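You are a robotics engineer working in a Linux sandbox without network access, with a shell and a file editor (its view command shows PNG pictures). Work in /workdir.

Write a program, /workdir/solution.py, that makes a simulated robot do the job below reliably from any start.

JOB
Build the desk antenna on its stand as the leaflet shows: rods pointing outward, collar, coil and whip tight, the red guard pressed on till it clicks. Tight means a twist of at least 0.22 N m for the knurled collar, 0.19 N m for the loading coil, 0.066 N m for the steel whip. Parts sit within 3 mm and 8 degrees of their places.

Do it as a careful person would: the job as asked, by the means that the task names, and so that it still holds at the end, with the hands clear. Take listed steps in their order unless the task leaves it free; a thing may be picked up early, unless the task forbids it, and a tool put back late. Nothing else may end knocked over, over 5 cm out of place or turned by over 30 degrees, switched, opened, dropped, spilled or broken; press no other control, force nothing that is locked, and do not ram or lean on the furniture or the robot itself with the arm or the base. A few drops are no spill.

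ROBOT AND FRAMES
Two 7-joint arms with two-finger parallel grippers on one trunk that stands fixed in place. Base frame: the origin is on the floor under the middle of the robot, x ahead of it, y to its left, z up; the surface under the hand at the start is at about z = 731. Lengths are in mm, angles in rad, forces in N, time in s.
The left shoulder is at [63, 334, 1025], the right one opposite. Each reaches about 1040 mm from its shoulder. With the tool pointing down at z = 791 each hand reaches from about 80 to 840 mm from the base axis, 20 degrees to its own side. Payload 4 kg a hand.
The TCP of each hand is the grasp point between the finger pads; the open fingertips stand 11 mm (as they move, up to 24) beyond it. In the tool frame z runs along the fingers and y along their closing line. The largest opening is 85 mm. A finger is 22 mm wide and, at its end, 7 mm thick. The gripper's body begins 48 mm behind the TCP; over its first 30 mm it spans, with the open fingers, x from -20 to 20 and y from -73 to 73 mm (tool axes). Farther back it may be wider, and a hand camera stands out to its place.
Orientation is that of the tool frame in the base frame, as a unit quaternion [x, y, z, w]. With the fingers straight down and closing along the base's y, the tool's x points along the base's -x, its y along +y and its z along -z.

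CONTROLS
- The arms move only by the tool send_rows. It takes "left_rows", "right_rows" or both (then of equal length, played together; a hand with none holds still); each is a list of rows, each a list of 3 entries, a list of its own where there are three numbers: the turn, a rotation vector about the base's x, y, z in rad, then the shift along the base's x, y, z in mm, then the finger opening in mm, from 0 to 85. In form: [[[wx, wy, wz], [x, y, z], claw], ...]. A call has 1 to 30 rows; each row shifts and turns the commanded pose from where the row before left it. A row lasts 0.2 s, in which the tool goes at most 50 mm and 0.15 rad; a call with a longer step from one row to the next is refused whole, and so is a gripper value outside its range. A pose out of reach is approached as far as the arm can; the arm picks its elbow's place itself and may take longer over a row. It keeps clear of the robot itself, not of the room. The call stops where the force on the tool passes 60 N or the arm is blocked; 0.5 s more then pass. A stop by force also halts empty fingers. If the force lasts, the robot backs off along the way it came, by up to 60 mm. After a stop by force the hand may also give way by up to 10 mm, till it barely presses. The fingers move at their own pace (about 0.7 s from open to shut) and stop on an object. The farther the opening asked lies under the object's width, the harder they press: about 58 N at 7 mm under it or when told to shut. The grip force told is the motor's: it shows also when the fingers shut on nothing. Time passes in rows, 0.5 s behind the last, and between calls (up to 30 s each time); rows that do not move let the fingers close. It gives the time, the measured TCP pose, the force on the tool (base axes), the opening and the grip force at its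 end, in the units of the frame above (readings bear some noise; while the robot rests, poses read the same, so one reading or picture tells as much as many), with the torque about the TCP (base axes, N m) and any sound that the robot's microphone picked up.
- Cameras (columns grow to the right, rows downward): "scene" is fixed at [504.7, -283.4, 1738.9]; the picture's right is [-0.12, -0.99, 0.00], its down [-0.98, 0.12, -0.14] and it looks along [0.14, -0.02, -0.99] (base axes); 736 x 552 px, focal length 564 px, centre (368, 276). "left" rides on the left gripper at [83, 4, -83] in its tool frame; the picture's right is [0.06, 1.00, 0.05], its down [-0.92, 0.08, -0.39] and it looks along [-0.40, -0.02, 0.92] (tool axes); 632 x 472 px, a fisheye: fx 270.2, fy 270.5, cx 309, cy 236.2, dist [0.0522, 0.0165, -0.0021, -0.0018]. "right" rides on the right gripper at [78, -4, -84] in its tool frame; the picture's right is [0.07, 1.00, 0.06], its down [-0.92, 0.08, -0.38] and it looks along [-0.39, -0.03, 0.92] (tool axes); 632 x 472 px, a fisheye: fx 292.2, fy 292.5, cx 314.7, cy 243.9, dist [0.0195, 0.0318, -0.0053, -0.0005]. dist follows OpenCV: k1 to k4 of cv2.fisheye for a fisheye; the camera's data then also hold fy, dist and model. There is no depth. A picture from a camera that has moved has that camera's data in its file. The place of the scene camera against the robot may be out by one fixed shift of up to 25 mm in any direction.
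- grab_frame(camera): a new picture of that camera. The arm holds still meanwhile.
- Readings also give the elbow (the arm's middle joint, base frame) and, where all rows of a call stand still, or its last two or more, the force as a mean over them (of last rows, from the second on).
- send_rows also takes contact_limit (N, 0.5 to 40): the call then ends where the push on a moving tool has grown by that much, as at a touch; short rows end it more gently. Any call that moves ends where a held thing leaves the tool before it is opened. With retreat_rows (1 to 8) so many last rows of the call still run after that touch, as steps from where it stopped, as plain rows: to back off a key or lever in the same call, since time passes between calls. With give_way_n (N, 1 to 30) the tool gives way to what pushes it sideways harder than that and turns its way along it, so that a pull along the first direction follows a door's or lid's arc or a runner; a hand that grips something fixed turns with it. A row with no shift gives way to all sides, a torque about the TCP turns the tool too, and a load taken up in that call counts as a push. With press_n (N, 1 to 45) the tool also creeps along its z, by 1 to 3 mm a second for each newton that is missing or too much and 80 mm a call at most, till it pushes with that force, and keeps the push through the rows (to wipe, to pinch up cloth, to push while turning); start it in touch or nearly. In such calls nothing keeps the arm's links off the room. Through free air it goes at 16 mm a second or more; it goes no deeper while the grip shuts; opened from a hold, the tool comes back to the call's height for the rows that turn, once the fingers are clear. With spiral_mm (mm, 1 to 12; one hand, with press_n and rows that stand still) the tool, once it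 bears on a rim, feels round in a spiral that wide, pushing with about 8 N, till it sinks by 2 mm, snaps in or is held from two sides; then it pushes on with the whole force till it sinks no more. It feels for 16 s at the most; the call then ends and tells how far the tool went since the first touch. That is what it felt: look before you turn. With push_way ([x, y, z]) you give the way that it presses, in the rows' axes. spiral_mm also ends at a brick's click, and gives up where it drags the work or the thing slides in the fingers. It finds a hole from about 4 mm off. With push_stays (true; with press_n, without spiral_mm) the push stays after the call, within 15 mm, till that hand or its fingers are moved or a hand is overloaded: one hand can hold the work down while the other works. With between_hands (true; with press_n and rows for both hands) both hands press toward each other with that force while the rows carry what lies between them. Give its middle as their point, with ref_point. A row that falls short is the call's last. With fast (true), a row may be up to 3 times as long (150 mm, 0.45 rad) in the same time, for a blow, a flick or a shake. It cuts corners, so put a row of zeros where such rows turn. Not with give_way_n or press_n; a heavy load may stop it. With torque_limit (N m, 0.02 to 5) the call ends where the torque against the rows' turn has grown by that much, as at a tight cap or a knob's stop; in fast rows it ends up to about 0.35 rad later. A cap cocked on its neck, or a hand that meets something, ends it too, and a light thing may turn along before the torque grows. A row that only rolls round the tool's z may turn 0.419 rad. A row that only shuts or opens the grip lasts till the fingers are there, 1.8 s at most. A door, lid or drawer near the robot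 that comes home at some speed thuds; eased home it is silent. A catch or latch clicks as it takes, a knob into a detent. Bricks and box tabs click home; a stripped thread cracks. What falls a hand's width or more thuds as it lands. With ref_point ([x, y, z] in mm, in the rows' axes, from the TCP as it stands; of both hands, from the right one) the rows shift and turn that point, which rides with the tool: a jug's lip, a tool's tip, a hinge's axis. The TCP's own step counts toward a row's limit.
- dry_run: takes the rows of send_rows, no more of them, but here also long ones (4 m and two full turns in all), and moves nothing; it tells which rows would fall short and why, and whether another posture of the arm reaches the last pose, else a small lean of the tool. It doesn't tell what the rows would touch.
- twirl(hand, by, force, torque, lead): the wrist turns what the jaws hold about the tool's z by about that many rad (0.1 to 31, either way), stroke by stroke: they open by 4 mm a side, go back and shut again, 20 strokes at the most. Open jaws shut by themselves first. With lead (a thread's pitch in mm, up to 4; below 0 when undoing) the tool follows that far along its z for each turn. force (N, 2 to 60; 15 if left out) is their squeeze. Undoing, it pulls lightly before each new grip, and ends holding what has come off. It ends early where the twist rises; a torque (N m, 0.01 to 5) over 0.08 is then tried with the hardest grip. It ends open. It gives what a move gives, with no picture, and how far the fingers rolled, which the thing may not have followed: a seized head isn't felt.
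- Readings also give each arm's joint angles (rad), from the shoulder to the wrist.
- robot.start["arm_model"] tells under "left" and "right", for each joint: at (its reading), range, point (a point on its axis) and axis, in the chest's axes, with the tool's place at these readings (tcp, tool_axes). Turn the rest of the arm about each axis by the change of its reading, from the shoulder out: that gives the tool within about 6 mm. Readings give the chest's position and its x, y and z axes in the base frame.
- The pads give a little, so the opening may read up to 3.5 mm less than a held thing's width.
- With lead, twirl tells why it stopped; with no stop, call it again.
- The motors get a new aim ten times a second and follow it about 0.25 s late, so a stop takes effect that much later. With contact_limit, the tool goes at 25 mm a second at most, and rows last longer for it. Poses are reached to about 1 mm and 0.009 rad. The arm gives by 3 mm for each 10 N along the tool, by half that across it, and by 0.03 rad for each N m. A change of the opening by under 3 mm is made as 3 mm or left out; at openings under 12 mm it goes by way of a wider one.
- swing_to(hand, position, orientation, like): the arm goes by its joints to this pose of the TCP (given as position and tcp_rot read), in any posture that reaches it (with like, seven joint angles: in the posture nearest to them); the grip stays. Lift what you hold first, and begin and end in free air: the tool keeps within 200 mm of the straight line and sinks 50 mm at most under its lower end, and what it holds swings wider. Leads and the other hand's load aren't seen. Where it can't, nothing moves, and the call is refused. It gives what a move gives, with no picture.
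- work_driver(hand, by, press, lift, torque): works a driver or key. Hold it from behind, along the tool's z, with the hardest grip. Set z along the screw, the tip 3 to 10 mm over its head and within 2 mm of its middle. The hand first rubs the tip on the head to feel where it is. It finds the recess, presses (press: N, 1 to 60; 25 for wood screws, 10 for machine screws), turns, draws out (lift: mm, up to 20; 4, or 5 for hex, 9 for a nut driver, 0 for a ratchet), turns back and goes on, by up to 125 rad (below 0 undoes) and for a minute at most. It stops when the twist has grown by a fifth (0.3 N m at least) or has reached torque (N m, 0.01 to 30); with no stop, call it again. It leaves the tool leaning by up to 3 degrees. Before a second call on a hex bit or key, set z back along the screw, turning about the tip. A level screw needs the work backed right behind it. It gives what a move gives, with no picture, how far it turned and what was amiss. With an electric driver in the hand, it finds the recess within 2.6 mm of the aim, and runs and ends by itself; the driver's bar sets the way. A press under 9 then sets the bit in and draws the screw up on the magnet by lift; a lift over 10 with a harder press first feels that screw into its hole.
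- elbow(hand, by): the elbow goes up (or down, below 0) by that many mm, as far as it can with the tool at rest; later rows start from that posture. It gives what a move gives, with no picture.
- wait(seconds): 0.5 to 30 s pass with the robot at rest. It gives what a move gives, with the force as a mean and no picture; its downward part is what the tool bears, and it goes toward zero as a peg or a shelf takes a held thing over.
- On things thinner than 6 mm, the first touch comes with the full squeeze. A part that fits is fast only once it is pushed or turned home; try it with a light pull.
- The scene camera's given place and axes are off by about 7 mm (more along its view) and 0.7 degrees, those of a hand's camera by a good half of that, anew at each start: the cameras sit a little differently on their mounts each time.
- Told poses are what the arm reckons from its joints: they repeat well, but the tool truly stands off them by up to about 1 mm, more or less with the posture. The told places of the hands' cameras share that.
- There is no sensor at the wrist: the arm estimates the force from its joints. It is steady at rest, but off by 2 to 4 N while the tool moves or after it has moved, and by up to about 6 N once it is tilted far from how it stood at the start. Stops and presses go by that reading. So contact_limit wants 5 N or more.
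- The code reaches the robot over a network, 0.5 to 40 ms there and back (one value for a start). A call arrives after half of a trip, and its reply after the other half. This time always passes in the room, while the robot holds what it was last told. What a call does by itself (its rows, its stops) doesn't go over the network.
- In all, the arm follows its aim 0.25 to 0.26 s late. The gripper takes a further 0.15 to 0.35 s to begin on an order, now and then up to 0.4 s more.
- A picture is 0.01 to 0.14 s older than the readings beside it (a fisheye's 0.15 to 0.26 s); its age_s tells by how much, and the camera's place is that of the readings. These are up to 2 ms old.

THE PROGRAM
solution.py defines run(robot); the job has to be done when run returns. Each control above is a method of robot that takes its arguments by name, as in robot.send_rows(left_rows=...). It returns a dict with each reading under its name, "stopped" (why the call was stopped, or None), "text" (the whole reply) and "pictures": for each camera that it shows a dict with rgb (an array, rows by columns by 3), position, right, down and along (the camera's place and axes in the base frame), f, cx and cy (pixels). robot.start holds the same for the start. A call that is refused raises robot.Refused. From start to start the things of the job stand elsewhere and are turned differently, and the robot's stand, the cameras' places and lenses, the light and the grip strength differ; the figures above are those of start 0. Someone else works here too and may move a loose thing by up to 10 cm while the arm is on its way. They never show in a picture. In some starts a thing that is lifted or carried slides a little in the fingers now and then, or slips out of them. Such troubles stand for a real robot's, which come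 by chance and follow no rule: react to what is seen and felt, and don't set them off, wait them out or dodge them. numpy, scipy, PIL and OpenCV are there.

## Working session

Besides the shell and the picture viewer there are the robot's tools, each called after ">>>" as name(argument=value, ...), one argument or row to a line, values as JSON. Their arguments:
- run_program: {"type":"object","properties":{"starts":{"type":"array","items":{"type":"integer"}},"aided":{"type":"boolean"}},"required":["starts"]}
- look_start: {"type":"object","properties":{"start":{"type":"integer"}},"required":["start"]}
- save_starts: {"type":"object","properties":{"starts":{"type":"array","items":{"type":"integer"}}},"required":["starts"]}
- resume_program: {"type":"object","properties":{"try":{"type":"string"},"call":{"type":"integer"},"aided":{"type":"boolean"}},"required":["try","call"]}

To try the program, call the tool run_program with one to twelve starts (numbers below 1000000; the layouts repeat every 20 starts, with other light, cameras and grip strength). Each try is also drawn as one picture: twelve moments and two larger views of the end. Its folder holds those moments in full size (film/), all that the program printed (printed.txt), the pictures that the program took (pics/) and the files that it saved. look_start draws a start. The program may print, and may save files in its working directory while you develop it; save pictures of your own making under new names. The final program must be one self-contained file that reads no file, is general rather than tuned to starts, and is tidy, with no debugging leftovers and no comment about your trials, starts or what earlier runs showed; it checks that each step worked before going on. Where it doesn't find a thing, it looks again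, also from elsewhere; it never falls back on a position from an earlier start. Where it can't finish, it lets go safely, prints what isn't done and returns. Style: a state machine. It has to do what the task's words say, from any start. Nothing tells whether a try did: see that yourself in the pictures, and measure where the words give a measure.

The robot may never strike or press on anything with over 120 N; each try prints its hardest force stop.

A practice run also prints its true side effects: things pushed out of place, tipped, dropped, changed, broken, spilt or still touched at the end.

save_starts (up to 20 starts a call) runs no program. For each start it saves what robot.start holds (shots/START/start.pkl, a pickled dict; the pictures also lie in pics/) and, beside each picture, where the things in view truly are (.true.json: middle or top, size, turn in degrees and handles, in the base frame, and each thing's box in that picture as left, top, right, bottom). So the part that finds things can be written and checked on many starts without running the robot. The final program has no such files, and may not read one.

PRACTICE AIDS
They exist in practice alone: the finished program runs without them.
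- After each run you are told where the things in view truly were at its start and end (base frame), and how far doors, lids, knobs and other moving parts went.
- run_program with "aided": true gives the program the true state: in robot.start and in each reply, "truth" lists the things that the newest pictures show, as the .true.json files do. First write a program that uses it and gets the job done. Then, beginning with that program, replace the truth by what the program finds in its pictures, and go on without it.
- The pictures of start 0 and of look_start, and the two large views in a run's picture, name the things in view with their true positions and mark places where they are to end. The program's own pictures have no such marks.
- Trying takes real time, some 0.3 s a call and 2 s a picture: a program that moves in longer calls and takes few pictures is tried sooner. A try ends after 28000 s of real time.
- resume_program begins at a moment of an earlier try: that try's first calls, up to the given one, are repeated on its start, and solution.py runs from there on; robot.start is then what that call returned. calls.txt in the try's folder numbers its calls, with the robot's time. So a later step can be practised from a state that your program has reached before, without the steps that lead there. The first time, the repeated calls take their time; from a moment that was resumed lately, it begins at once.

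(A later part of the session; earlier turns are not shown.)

View /workdir/v/m1.png

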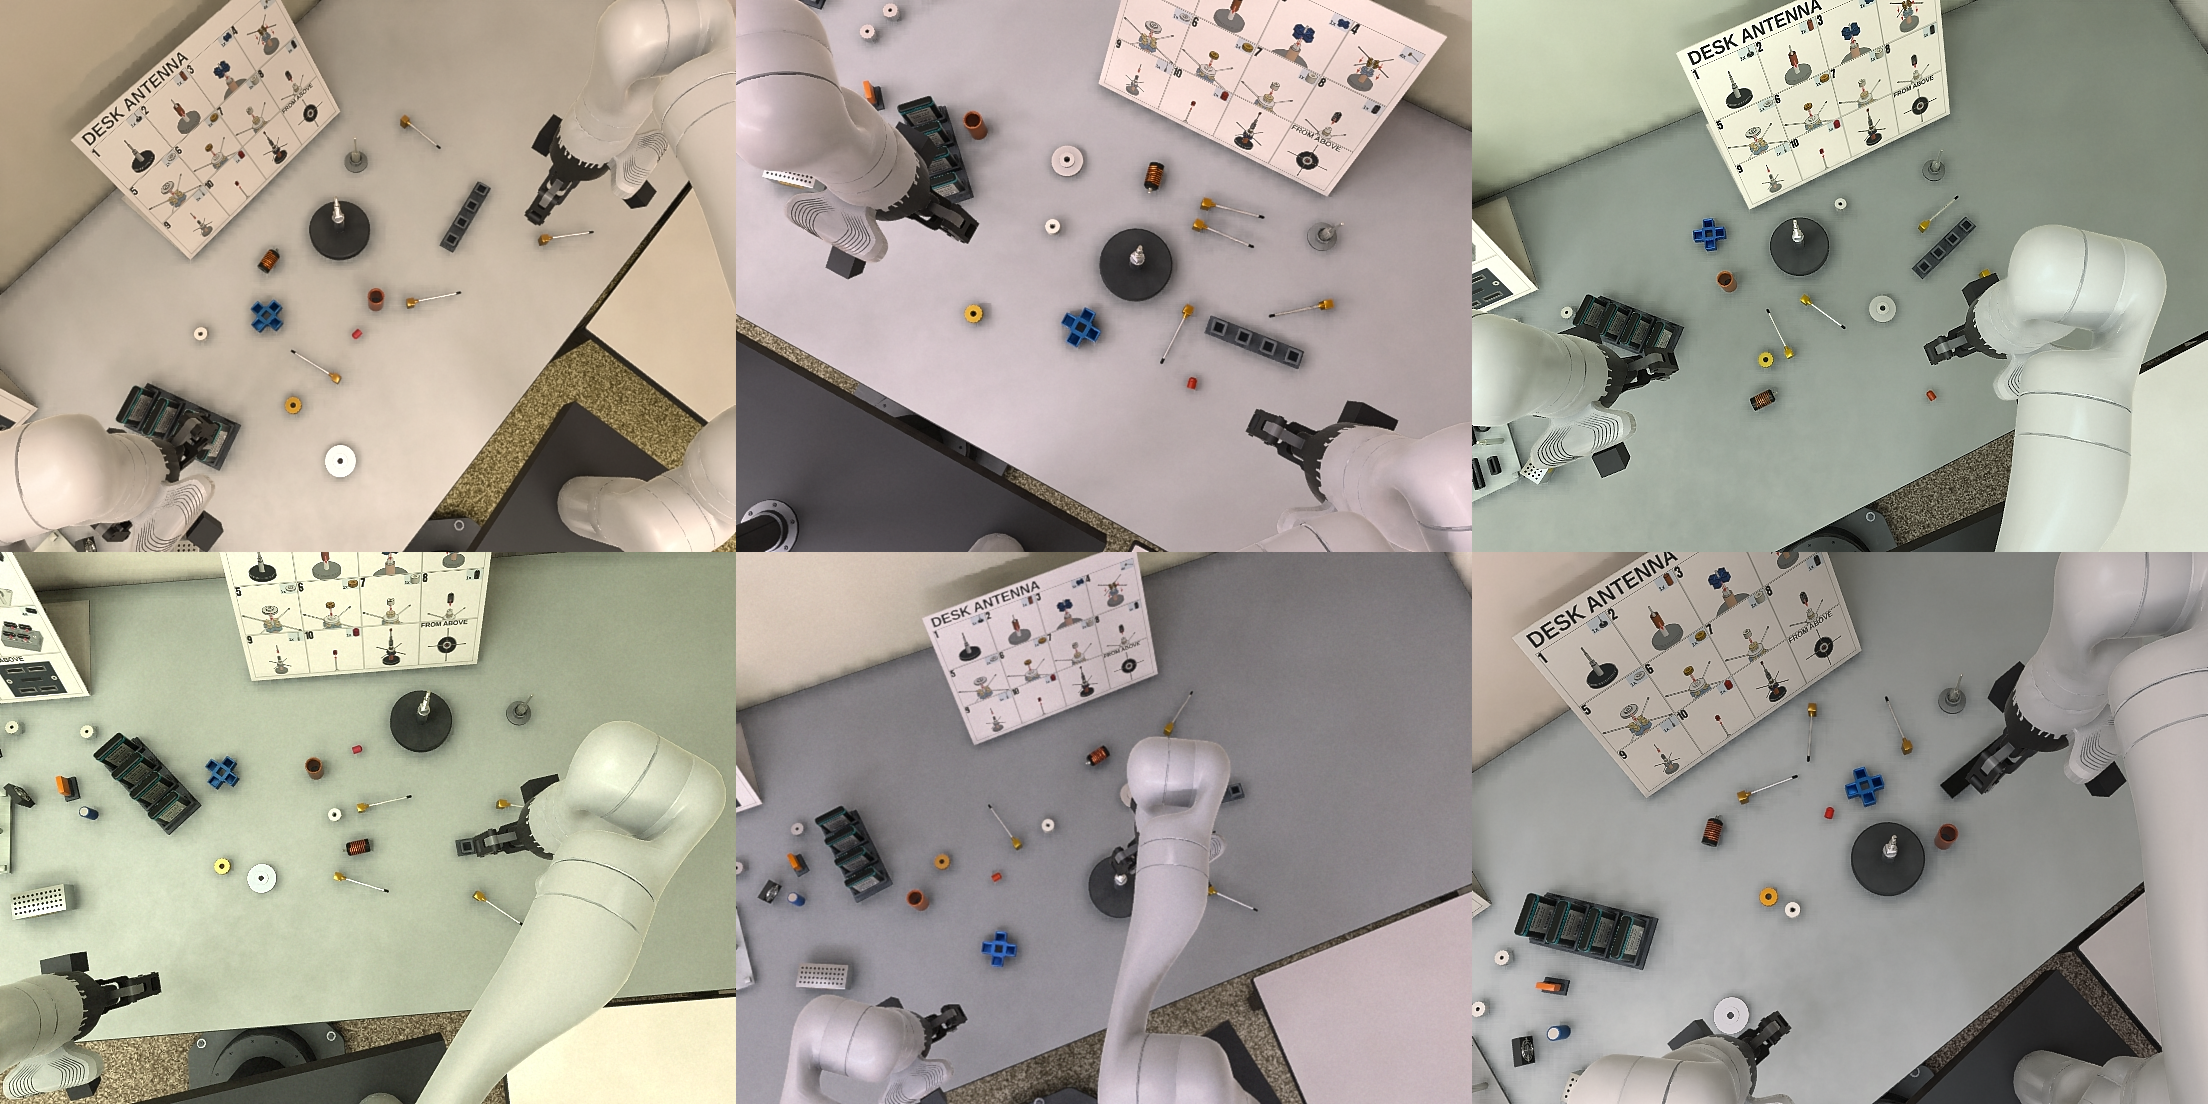

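```bash
cd /workdir; cat > lib0.py <<'E'
import numpy as np, math, time, os, pickle
from scipy.spatial.transform import Rotation as Rot
DOWN=np.diag([-1.,1.,-1.])
def rz(a): return Rot.from_rotvec([0,0,a]).as_matrix()
def ry(a): return Rot.from_rotvec([0,a,0]).as_matrix()
def rx(a): return Rot.from_rotvec([a,0,0]).as_matrix()
D=math.radians
class Bot:
    def __init__(s,robot):
        s.r=robot; s.last=robot.start; s.g={h:min(85,robot.start[h+'_grip_width']) for h in('left','right')}
    def pos(s,h): return np.array(s.last[h+'_position'],float)
    def rot(s,h): return Rot.from_quat(s.last[h+'_tcp_rot']).as_matrix()
    def rows(s,h,rows,**k):
        for i in range(0,len(rows),30):
            s.last=s.r.send_rows(**{h+'_rows':rows[i:i+30]},**k)
            if s.last['stopped']: break
        s.say(h)
        return s.last
    def say(s,h):
        l=s.last
        print(h,'t',l['clock'],l[h+'_position'],l[h+'_tcp_rot'],'F',l[h+'_ft_force'],'T',l[h+'_wrist_torque'],'w',l[h+'_grip_width'],l[h+'_grip_force'],'q',l[h+'_joint angles'],l['stopped'],{k:v for k,v in l.items() if not k.startswith(('left_','right_','chest')) and k not in('text','pictures','truth','clock','stopped','arm_model')})
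    def move(s,h,p=None,R=None,g=None,step=45,**k):
        if g is not None: s.g[h]=g
        d=np.zeros(3) if p is None else np.array(p,float)-s.pos(h)
        w=np.zeros(3) if R is None else Rot.from_matrix(R@s.rot(h).T).as_rotvec()
        n=max(1,int(math.ceil(max(np.linalg.norm(d)/step,np.linalg.norm(w)/0.14))))
        return s.rows(h,[[list(map(float,w/n)),list(map(float,d/n)),float(s.g[h])]]*n,**k)
    def grip(s,h,g,n=2):
        s.g[h]=g
        return s.rows(h,[[[0,0,0],[0,0,0],float(g)]]*n)
    def pic(s,c):
        r=s.r.grab_frame(camera=c); s.lastpic=r
        return r['pictures'][c]
    def look(s,h,target,R,dist):
        c=np.array([80,0,-84.]);a=np.array([-0.39,0,0.92])
        p=np.array(target,float)-R@(c+a*dist)
        s.move(h,p,R); return s.pic(h)
E
cat lib0.py > solution.py; cat >> solution.py <<'E'
def run(robot):
    print(os.getcwd(), [a for a in dir(robot) if not a.startswith('_')])
    b=Bot(robot)
    b.move('left',[400,300,1100])
    print(b.last['text'])
    b.look('right',[1000,-370,860],ry(D(-35))@DOWN,300)
    print(b.lastpic['text']); print(b.lastpic.keys())
    for y in(-280,-380,-470):
        for x,z in((1020,900),(970,810)):
            b.look('right',[x,y,z],ry(D(-35))@DOWN,200)
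    b.move('right',[700,-400,1000],DOWN)
    b.pic('scene')
E
```

```text
(no output)
```

>>> run_program(
  starts=[0],
  aided=true,
)

```text
start 0: the program ran to its end; ended at 17 s after 17 calls; force stops 0; side effects: none; picture: runs/002_start0/film.png
truly, at the start (base frame, mm): antenna stand middle [607.0, -20.0, 817.0], turned 160.0 degrees; copper sleeve middle [654.0, -210.0, 759.0], turned 145.0 degrees; cross hub middle [564.0, -226.0, 741.0], turned -71.0 degrees; radial rod middle [721.0, -549.0, 746.0], turned 38.0 degrees; radial rod middle [801.0, -219.0, 745.0], turned 40.0 degrees; radial rod middle [568.0, -477.0, 745.0], turned -113.0 degrees; radial rod middle [840.0, -332.0, 745.0], turned -11.0 degrees; clamp disc middle [585.0, -338.0, 739.0], turned -58.0 degrees; insulator middle [680.0, -300.0, 741.0], turned -42.0 degrees; knurled collar middle [593.0, -138.0, 739.0], turned 111.0 degrees; loading coil middle [800.0, -422.0, 745.0], turned 120.0 degrees; steel whip middle [850.0, -550.0, 786.0], turned 113.0 degrees; tip guard middle [499.0, -486.0, 739.0], turned 145.0 degrees; training pack middle [647.0, 110.0, 773.0], turned -73.0 degrees; radial holder middle [745.0, -501.0, 741.0], turned -75.0 degrees; training pack middle [690.0, 123.0, 773.0], turned -73.0 degrees
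truly, at the end (base frame, mm): antenna stand middle [607.0, -20.0, 817.0], turned 160.0 degrees; copper sleeve middle [654.0, -210.0, 759.0], turned 145.0 degrees; cross hub middle [564.0, -226.0, 741.0], turned -71.0 degrees; radial rod middle [721.0, -549.0, 746.0], turned 38.0 degrees; radial rod middle [801.0, -219.0, 745.0], turned 40.0 degrees; radial rod middle [568.0, -477.0, 745.0], turned -113.0 degrees; radial rod middle [840.0, -332.0, 745.0], turned -11.0 degrees; clamp disc middle [585.0, -338.0, 739.0], turned -58.0 degrees; insulator middle [680.0, -300.0, 741.0], turned -42.0 degrees; knurled collar middle [593.0, -138.0, 739.0], turned 111.0 degrees; loading coil middle [800.0, -422.0, 745.0], turned 120.0 degrees; steel whip middle [850.0, -550.0, 786.0], turned 113.0 degrees; tip guard middle [499.0, -486.0, 739.0], turned 145.0 degrees; radial holder middle [745.0, -501.0, 741.0], turned -75.0 degrees; whip holder middle [850.0, -550.0, 741.0], turned -94.0 degrees; leaflet middle [1016.0, -361.0, 855.0], turned -84.0 degrees
], [-0.0001, 1.0, 0.0], [0.0, 0.0, 1.0]]
right t 4.4 [859.9, -370.8, 996.1] [0.0, 0.954, -0.001, 0.299] F [0.5, 1.0, 0.0] T [-0.23, 0.02, -0.08] w 85.1 0.1 q [0.23, 0.918, 0.799, 0.92, -0.869, 0.941, -2.67] None {"right joints allow a turn about the tool's z of": [0.349, -6.283]}
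taken
dict_keys(['stopped', 'text', 'taken', 'truth', 'pictures'])
right t 6.2 [937.6, -302.1, 986.3] [-0.001, 0.953, 0.002, 0.303] F [-0.9, 1.6, 0.5] T [-0.18, -0.01, -0.02] w 85.1 0.0 q [0.143, 1.21, 1.101, 0.244, -1.087, 1.199, -3.056] None {'right hand out of reach, approached as far as the arm can': 'row 4 (row 4: joint 7 at its end (1 is at the shoulder); short by 35.0 mm and 0.0 rad)', "right joints allow a turn about the tool's z of": [0.0, -6.109]}
right t 7.6 [913.7, -279.5, 892.1] [0.002, 0.954, -0.002, 0.3] F [0.7, 2.0, -0.1] T [-0.14, -0.02, -0.16] w 85.1 0.1 q [0.361, 1.211, 1.058, 0.747, -1.141, 0.932, -2.806] None {"right joints allow a turn about the tool's z of": [0.175, -6.283]}
right t 9.8 [949.0, -350.0, 955.7] [0.001, 0.954, -0.002, 0.301] F [1.6, 0.7, 0.4] T [-0.22, 0.11, 0.0] w 85.1 0.1 q [0.009, 1.286, 1.077, 0.075, -1.093, 1.208, -3.082] None {'right hand out of reach, approached as far as the arm can': 'row 3 (row 3: joint 7 at its end (1 is at the shoulder); short by 8.0 mm and 0.0 rad)', "right joints allow a turn about the tool's z of": [0.0, -6.109]}
right t 11.3 [914.5, -376.9, 896.5] [-0.003, 0.952, 0.003, 0.306] F [0.6, 3.3, 1.3] T [-0.39, 0.15, -0.32] w 85.1 0.0 q [0.197, 1.18, 0.96, 0.756, -1.162, 0.927, -2.621] None {"right joints allow a turn about the tool's z of": [0.349, -6.109]}
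right t 13.1 [943.4, -436.1, 945.1] [0.0, 0.954, -0.001, 0.299] F [0.7, 1.6, 0.2] T [-0.19, 0.12, -0.13] w 85.1 0.1 q [-0.127, 1.307, 1.035, 0.038, -1.124, 1.213, -2.974] None {'right hand out of reach, approached as far as the arm can': 'row 3 (row 3: joint 4 at its end (1 is at the shoulder); short by 21.0 mm and 0.0 rad)', "right joints allow a turn about the tool's z of": [0.175, -5.934]}
right t 15.2 [913.7, -470.8, 893.0] [0.0, 0.954, 0.0, 0.299] F [0.6, 2.3, 1.4] T [-0.3, 0.21, -0.06] w 85.1 0.0 q [0.016, 1.213, 0.925, 0.632, -1.166, 0.991, -2.562] None {"right joints allow a turn about the tool's z of": [0.524, -5.76]}
right t 16.9 [700.3, -399.8, 999.2] [0.003, 1.0, 0.002, 0.006] F [-0.1, -0.5, 0.5] T [0.24, 0.09, 0.0] w 85.1 0.1 q [0.155, 0.981, 1.037, 0.648, -0.824, 1.751, -2.745] None {"right joints allow a turn about the tool's z of": [0.349, -6.109]}
```

```bash
cd /workdir; ls -R runs/002_start0 | head -70; head -30 runs/002_start0/printed.txt | cut -c1-400; cat runs/002_start0/calls.txt | cut -c1-200
```

```text
runs/002_start0:
calls.txt
film
film.png
pics
printed.txt
solution.py

runs/002_start0/film:
00_0s.png
01_0s.png
02_6s.png
03_6s.png
04_11s.png
05_11s.png
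06_17s.png
07_17s.png
08_17s.png
09_17s.png
10_17s.png
11_17s.png

runs/002_start0/pics:
000_left.json
000_left.png
000_right.json
000_right.png
000_scene.json
000_scene.png
003_right.json
003_right.png
006_right.json
006_right.png
008_right.json
008_right.png
010_right.json
010_right.png
013_right.json
013_right.png
015_right.json
015_right.png
017_right.json
017_right.png
020_scene.json
020_scene.png
/workdir/runs/002_start0 ['Refused', 'start']
left t 2.3 [399.3, 299.9, 1100.8] [0.001, 1.0, -0.002, 0.002] F [1.4, -1.1, -0.9] T [0.19, 0.1, -0.01] w 85.1 0.1 q [0.131, 0.063, 0.052, 1.618, -0.007, 1.457, 3.065] None {"left joints allow a turn about the tool's z of": [0.0, -6.109]}
clock: 2.3
left_position: [399.3, 299.9, 1100.8]
left_tcp_rot: [0.001, 1.0, -0.002, 0.002]
left_ft_force: [1.4, -1.1, -0.9]
left_wrist_torque: [0.19, 0.1, -0.01]
left_grip_width: 85.1
left_grip_force: 0.1
left_joint angles: [0.131, 0.063, 0.052, 1.618, -0.007, 1.457, 3.065]
left_elbow: [87.0, 332.0, 1445.0]
right_position: [545.8, -468.7, 1013.3]
right_tcp_rot: [0.001, 1.0, -0.001, -0.001]
right_ft_force: [0.2, 0.6, 0.5]
right_wrist_torque: [-0.09, 0.12, 0.03]
right_grip_width: 85.1
right_grip_force: 0.0
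right_joint angles: [0.25, 0.611, 0.956, 1.333, -0.49, 1.442, -2.464]
right_elbow: [300.0, -276.9, 1366.1]
left joints allow a turn about the tool's z of: [0.0, -6.109]
chest position: [0.0, -0.1, 1024.8]
chest axes: [[1.0, 0.0001, 0.0], [-0.0001, 1.0, 0.0], [0.0, 0.0, 1.0]]
right t 4.4 [859.9, -370.8, 996.1] [0.0, 0.954, -0.001, 0.299] F [0.5, 1.0, 0.0] T [-0.23, 0.02, -0.08] w 85.1 0.1 q [0.23, 0.918, 0.799, 0.92, -0.869, 0.941, -2.67] None {"right joints allow a turn about the tool's z of": [0.349, -6.283]}
taken
dict_keys(['stopped', 'text', 'taken', 'truth', 'pictures'])
right t 6.2 [937.6, -302.1, 986.3] [-0.001, 0.953, 0.002, 0.303] F [-0.9, 1.6, 0.5] T [-0.18, -0.01, -0.02] w 85.1 0.0 q [0.143, 1.21, 1.101, 0.244, -1.087, 1.199, -3.056] None {'right hand out of reach, approached as far as the arm can': 'row 4 (row 4: joint 7 at its end (1 is at the shoulder); short by 35.0 mm and 0.0 rad)', "right joints allow a turn about the tool's z of": [0.0, -6.109]}
right t 7.6 [913.7, -279.5, 892.1] [0.002, 0.954, -0.002, 0.3] F [0.7, 2.0, -0.1] T [-0.14, -0.02, -0.16] w 85.1 0.1 q [0.361, 1.211, 1.058, 0.747, -1.141, 0.932, -2.806] None {"right joints allow a turn about the tool's z of": [0.175, -6.283]}
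right t 9.8 [949.0, -350.0, 955.7] [0.001, 0.954, -0.002, 0.301] F [1.6, 0.7, 0.4] T [-0.22, 0.11, 0.0] w 85.1 0.1 q [0.009, 1.286, 1.077, 0.075, -1.093, 1.208, -3.082] None {'right hand out of reach, approached as far as the arm can': 'row 3 (row 3: joint 7 at its end (1 is at the shoulder); short by 8.0 mm and 0.0 rad)', "right joints allow a turn about the tool's z of": [0.0, -6.109]}
right t 11.3 [914.5, -376.9, 896.5] [-0.003, 0.952, 0.003, 0.306] F [0.6, 3.3, 1.3] T [-0.39, 0.15, -0.32] w 85.1 0.0 q [0.197, 1.18, 0.96, 0.756, -1.162, 0.927, -2.621] None {"right joints allow a turn about the tool's z of": [0.349, -6.109]}
right t 13.1 [943.4, -436.1, 945.1] [0.0, 0.954, -0.001, 0.299] F [0.7, 1.6, 0.2] T [-0.19, 0.12, -0.13] w 85.1 0.1 q [-0.127, 1.307, 1.035, 0.038, -1.124, 1.213, -2.974] None {'right hand out of reach, approached as far as the arm can': 'row 3 (row 3: joint 4 at its end (1 is at the shoulder); short by 21.0 mm and 0.0 rad)', "right joints allow a turn about the tool's z of": [0.175, -5.934]}
1 2.3 s send_rows
2 4.4 s send_rows
3 4.4 s grab_frame
4 6.2 s send_rows
5 6.2 s grab_frame
6 7.6 s send_rows
7 7.6 s grab_frame
8 9.8 s send_rows
9 9.8 s grab_frame
10 11.3 s send_rows
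11 11.3 s grab_frame
12 13.1 s send_rows
13 13.1 s grab_frame
14 15.2 s send_rows
15 15.2 s grab_frame
16 16.9 s send_rows
17 16.9 s grab_frame
```

View /workdir/runs/002_start0/film.png

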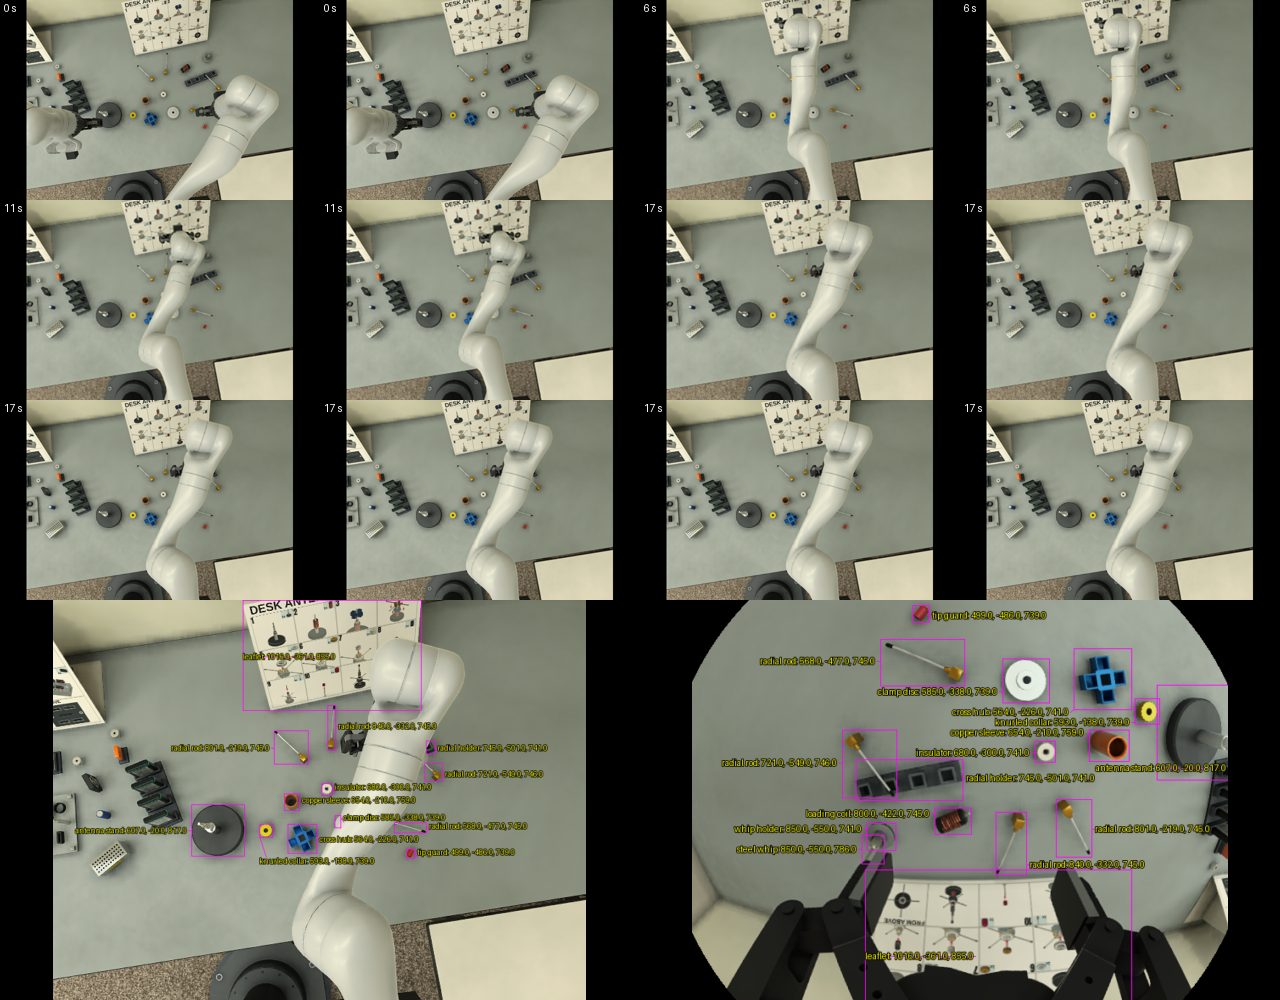

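```bash
cd /workdir; cat > mont.py <<'E'
import sys
from PIL import Image, ImageDraw
# usage: mont.py out cols scale rot crop(l,t,r,b or -) files...
out,cols,sc,rot,crop=sys.argv[1],int(sys.argv[2]),float(sys.argv[3]),int(sys.argv[4]),sys.argv[5]
ims=[]
for f in sys.argv[6:]:
    im=Image.open(f).convert('RGB')
    if crop!='-': im=im.crop(tuple(map(int,crop.split(','))))
    if rot: im=im.rotate(rot,expand=True)
    im=im.resize((int(im.width*sc),int(im.height*sc)),Image.LANCZOS)
    ImageDraw.Draw(im).text((3,3),f.split('/')[-1],fill=(255,255,0))
    ims.append(im)
w=max(i.width for i in ims);h=max(i.height for i in ims)
W=Image.new('RGB',(w*cols,h*((len(ims)+cols-1)//cols)))
for i,im in enumerate(ims): W.paste(im,(w*(i%cols),h*(i//cols)))
W.save(out)
E
P=runs/002_start0/pics; python3 mont.py v/a.png 2 1.9 180 70,40,570,400 $P/006_right.png $P/015_right.png $P/008_right.png $P/017_right.png
```

```text
(no output)
```

View /workdir/v/a.png

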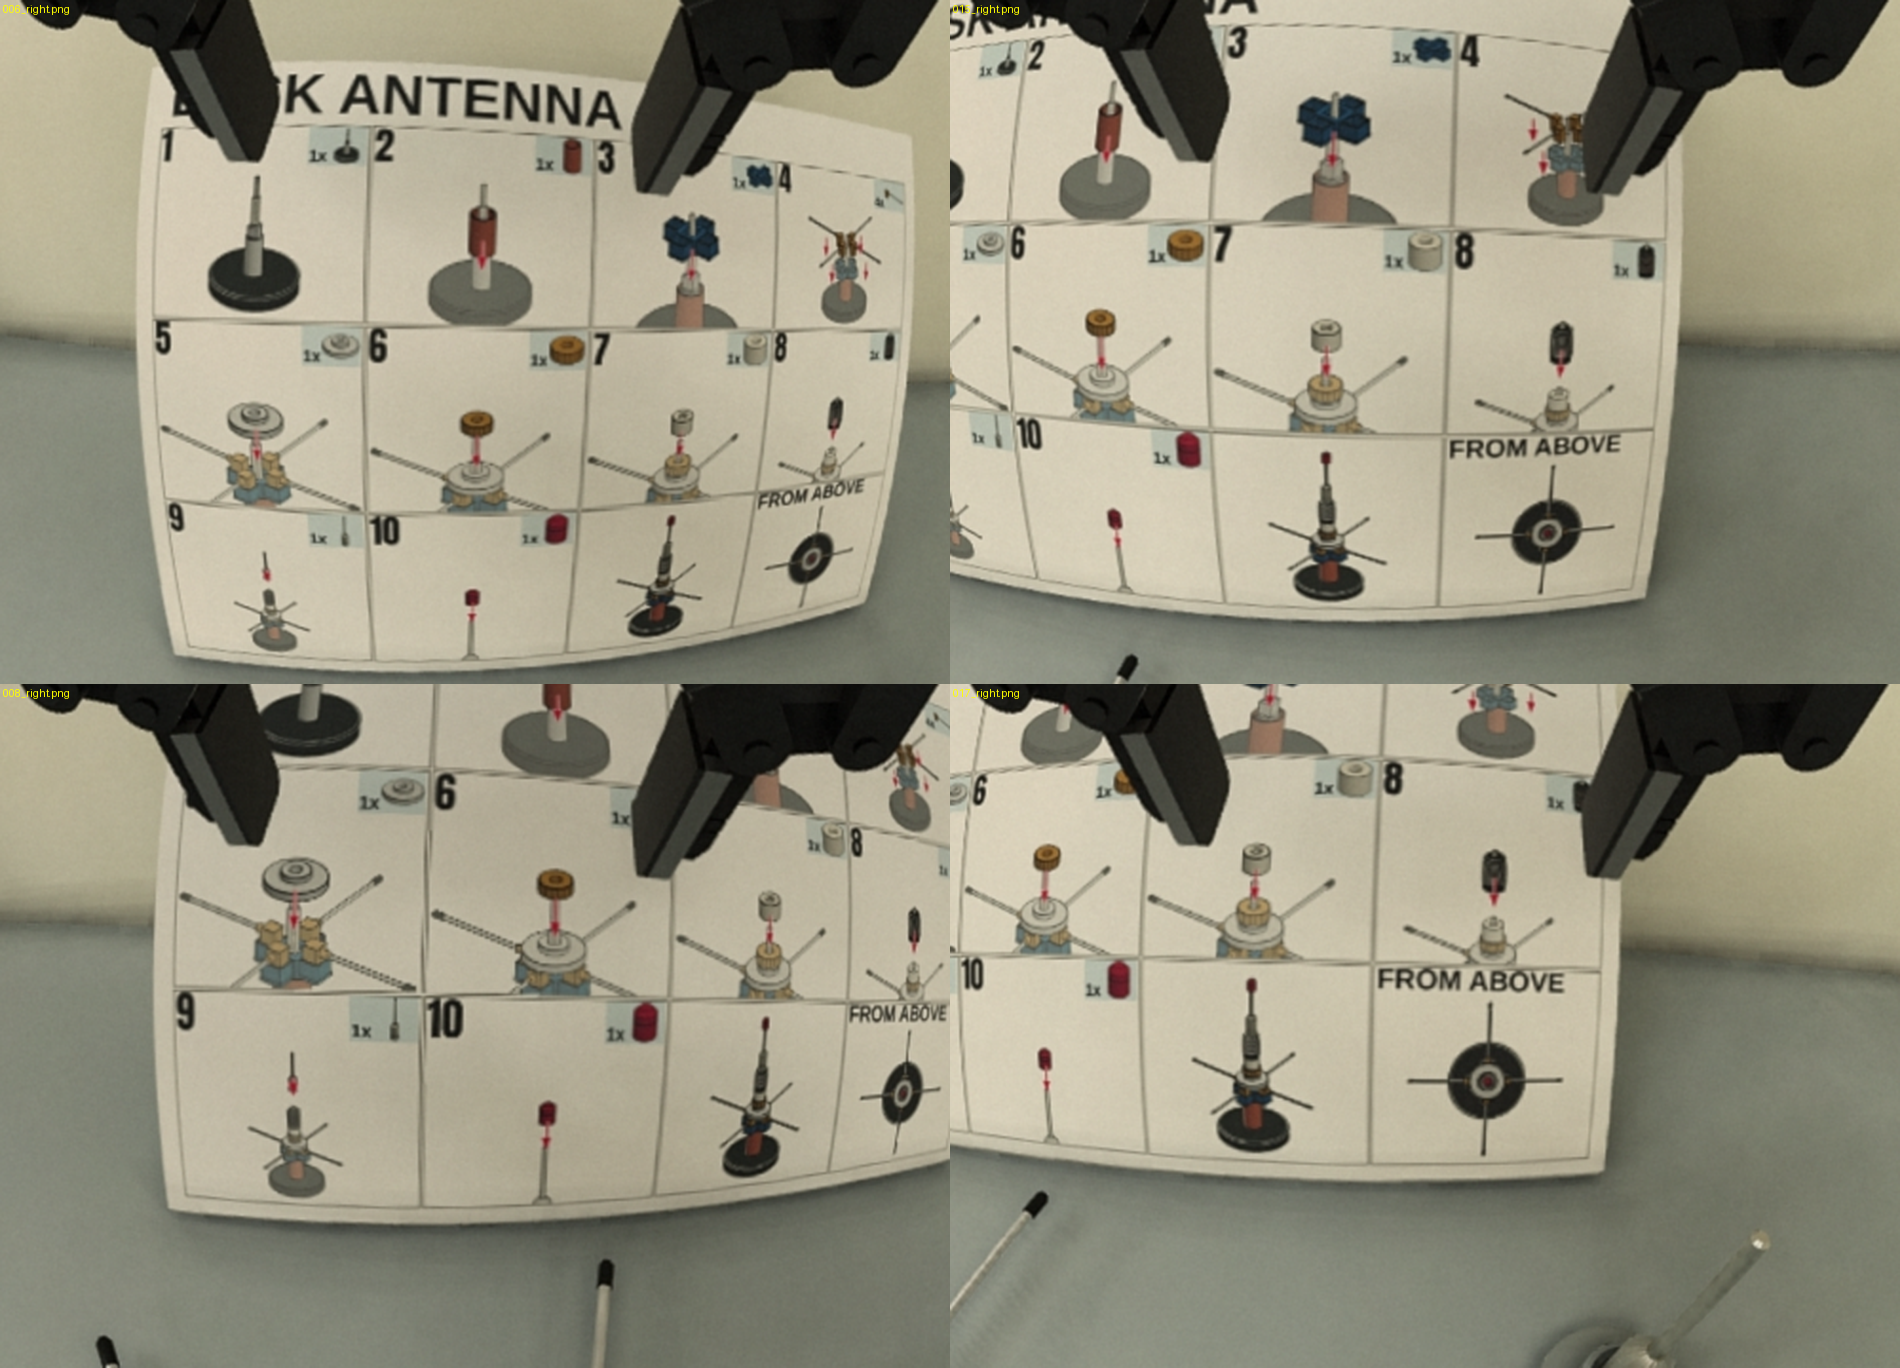

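```bash
cd /workdir; cat lib0.py > solution.py; cat >> solution.py <<'E'
def run(robot):
    b=Bot(robot); b.say=lambda h:None
    b.move('left',[450,250,1100])
    h='right'
    def top(x,y,z,yaw=0):
        R=rz(D(yaw))@DOWN
        p=b.pos(h); b.move(h,[p[0],p[1],max(p[2],940)]); b.move(h,[x,y,max(z,940)],R); b.move(h,[x,y,z],R); b.pic(h)
    top(499+40,-486,790)
    top(499-30,-486+30,790,125)
    top(568+30,-477,800)
    top(585+30,-338,800)
    top(564+50,-226,820)
    top(680+30,-300,800)
    top(800+30,-422,800)
    top(800,-422+40,800,90)
    top(850,-550,865)
    top(607+80,-20,940)
    top(607,-20,930)
    b.move(h,[500,-100,1000])
    b.look(h,[607,-20,850],ry(D(-45))@DOWN,170)
    b.look(h,[607,-20,860],ry(D(-67))@DOWN,170)
    b.look(h,[607,-20,860],rz(D(30))@ry(D(-67))@DOWN,170)
    b.look(h,[607,-20,860],rz(D(70))@ry(D(-60))@DOWN,170)
    b.move(h,[600,-300,1000],DOWN)
    b.look(h,[850,-550,780],ry(D(-35))@DOWN,200)
    b.look(h,[850,-550,780],ry(D(-35))@DOWN,150)
    b.move(h,[600,-400,1000],DOWN)
E
```

```text
(no output)
```

>>> run_program(
  starts=[0],
  aided=true,
)

```text
start 0: the program ran to its end; ended at 74 s after 60 calls; force stops 0; side effects: none; picture: runs/003_start0/film.png
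truly, at the start (base frame, mm): antenna stand middle [607.0, -20.0, 817.0], turned 160.0 degrees; copper sleeve middle [654.0, -210.0, 759.0], turned 145.0 degrees; cross hub middle [564.0, -226.0, 741.0], turned -71.0 degrees; radial rod middle [721.0, -549.0, 746.0], turned 38.0 degrees; radial rod middle [801.0, -219.0, 745.0], turned 40.0 degrees; radial rod middle [568.0, -477.0, 745.0], turned -113.0 degrees; radial rod middle [840.0, -332.0, 745.0], turned -11.0 degrees; clamp disc middle [585.0, -338.0, 739.0], turned -58.0 degrees; insulator middle [680.0, -300.0, 741.0], turned -42.0 degrees; knurled collar middle [593.0, -138.0, 739.0], turned 111.0 degrees; loading coil middle [800.0, -422.0, 745.0], turned 120.0 degrees; steel whip middle [850.0, -550.0, 786.0], turned 113.0 degrees; tip guard middle [499.0, -486.0, 739.0], turned 145.0 degrees; training pack middle [647.0, 110.0, 773.0], turned -73.0 degrees; radial holder middle [745.0, -501.0, 741.0], turned -75.0 degrees; training pack middle [690.0, 123.0, 773.0], turned -73.0 degrees
truly, at the end (base frame, mm): antenna stand middle [607.0, -20.0, 817.0], turned 160.0 degrees; copper sleeve middle [654.0, -210.0, 759.0], turned 145.0 degrees; cross hub middle [564.0, -226.0, 741.0], turned -71.0 degrees; radial rod middle [721.0, -549.0, 746.0], turned 38.0 degrees; radial rod middle [801.0, -219.0, 745.0], turned 40.0 degrees; radial rod middle [642.0, -540.0, 745.0], turned -105.0 degrees; radial rod middle [840.0, -332.0, 745.0], turned -11.0 degrees; clamp disc middle [585.0, -338.0, 739.0], turned -58.0 degrees; insulator middle [680.0, -300.0, 741.0], turned -42.0 degrees; knurled collar middle [593.0, -138.0, 739.0], turned 111.0 degrees; loading coil middle [800.0, -422.0, 745.0],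 turned 120.0 degrees; steel whip middle [850.0, -550.0, 786.0], turned 113.0 degrees; tip guard middle [499.0, -486.0, 739.0], turned 145.0 degrees; radial holder middle [745.0, -501.0, 741.0], turned -75.0 degrees; power supply middle [565.0, 244.0, 748.0], turned -55.0 degrees; whip holder middle [850.0, -550.0, 741.0], turned -94.0 degrees
```

```bash
cd /workdir; P=$(ls -d runs/* | tail -1)/pics; F=($(ls $P/*right.png | tail -n +2)); python3 mont.py v/a.png 3 1.7 180 130,60,510,380 ${F[@]:0:9};  python3 mont.py v/b.png 4 1.7 180 180,40,460,420 ${F[@]:9}
```

```text
(no output)
```

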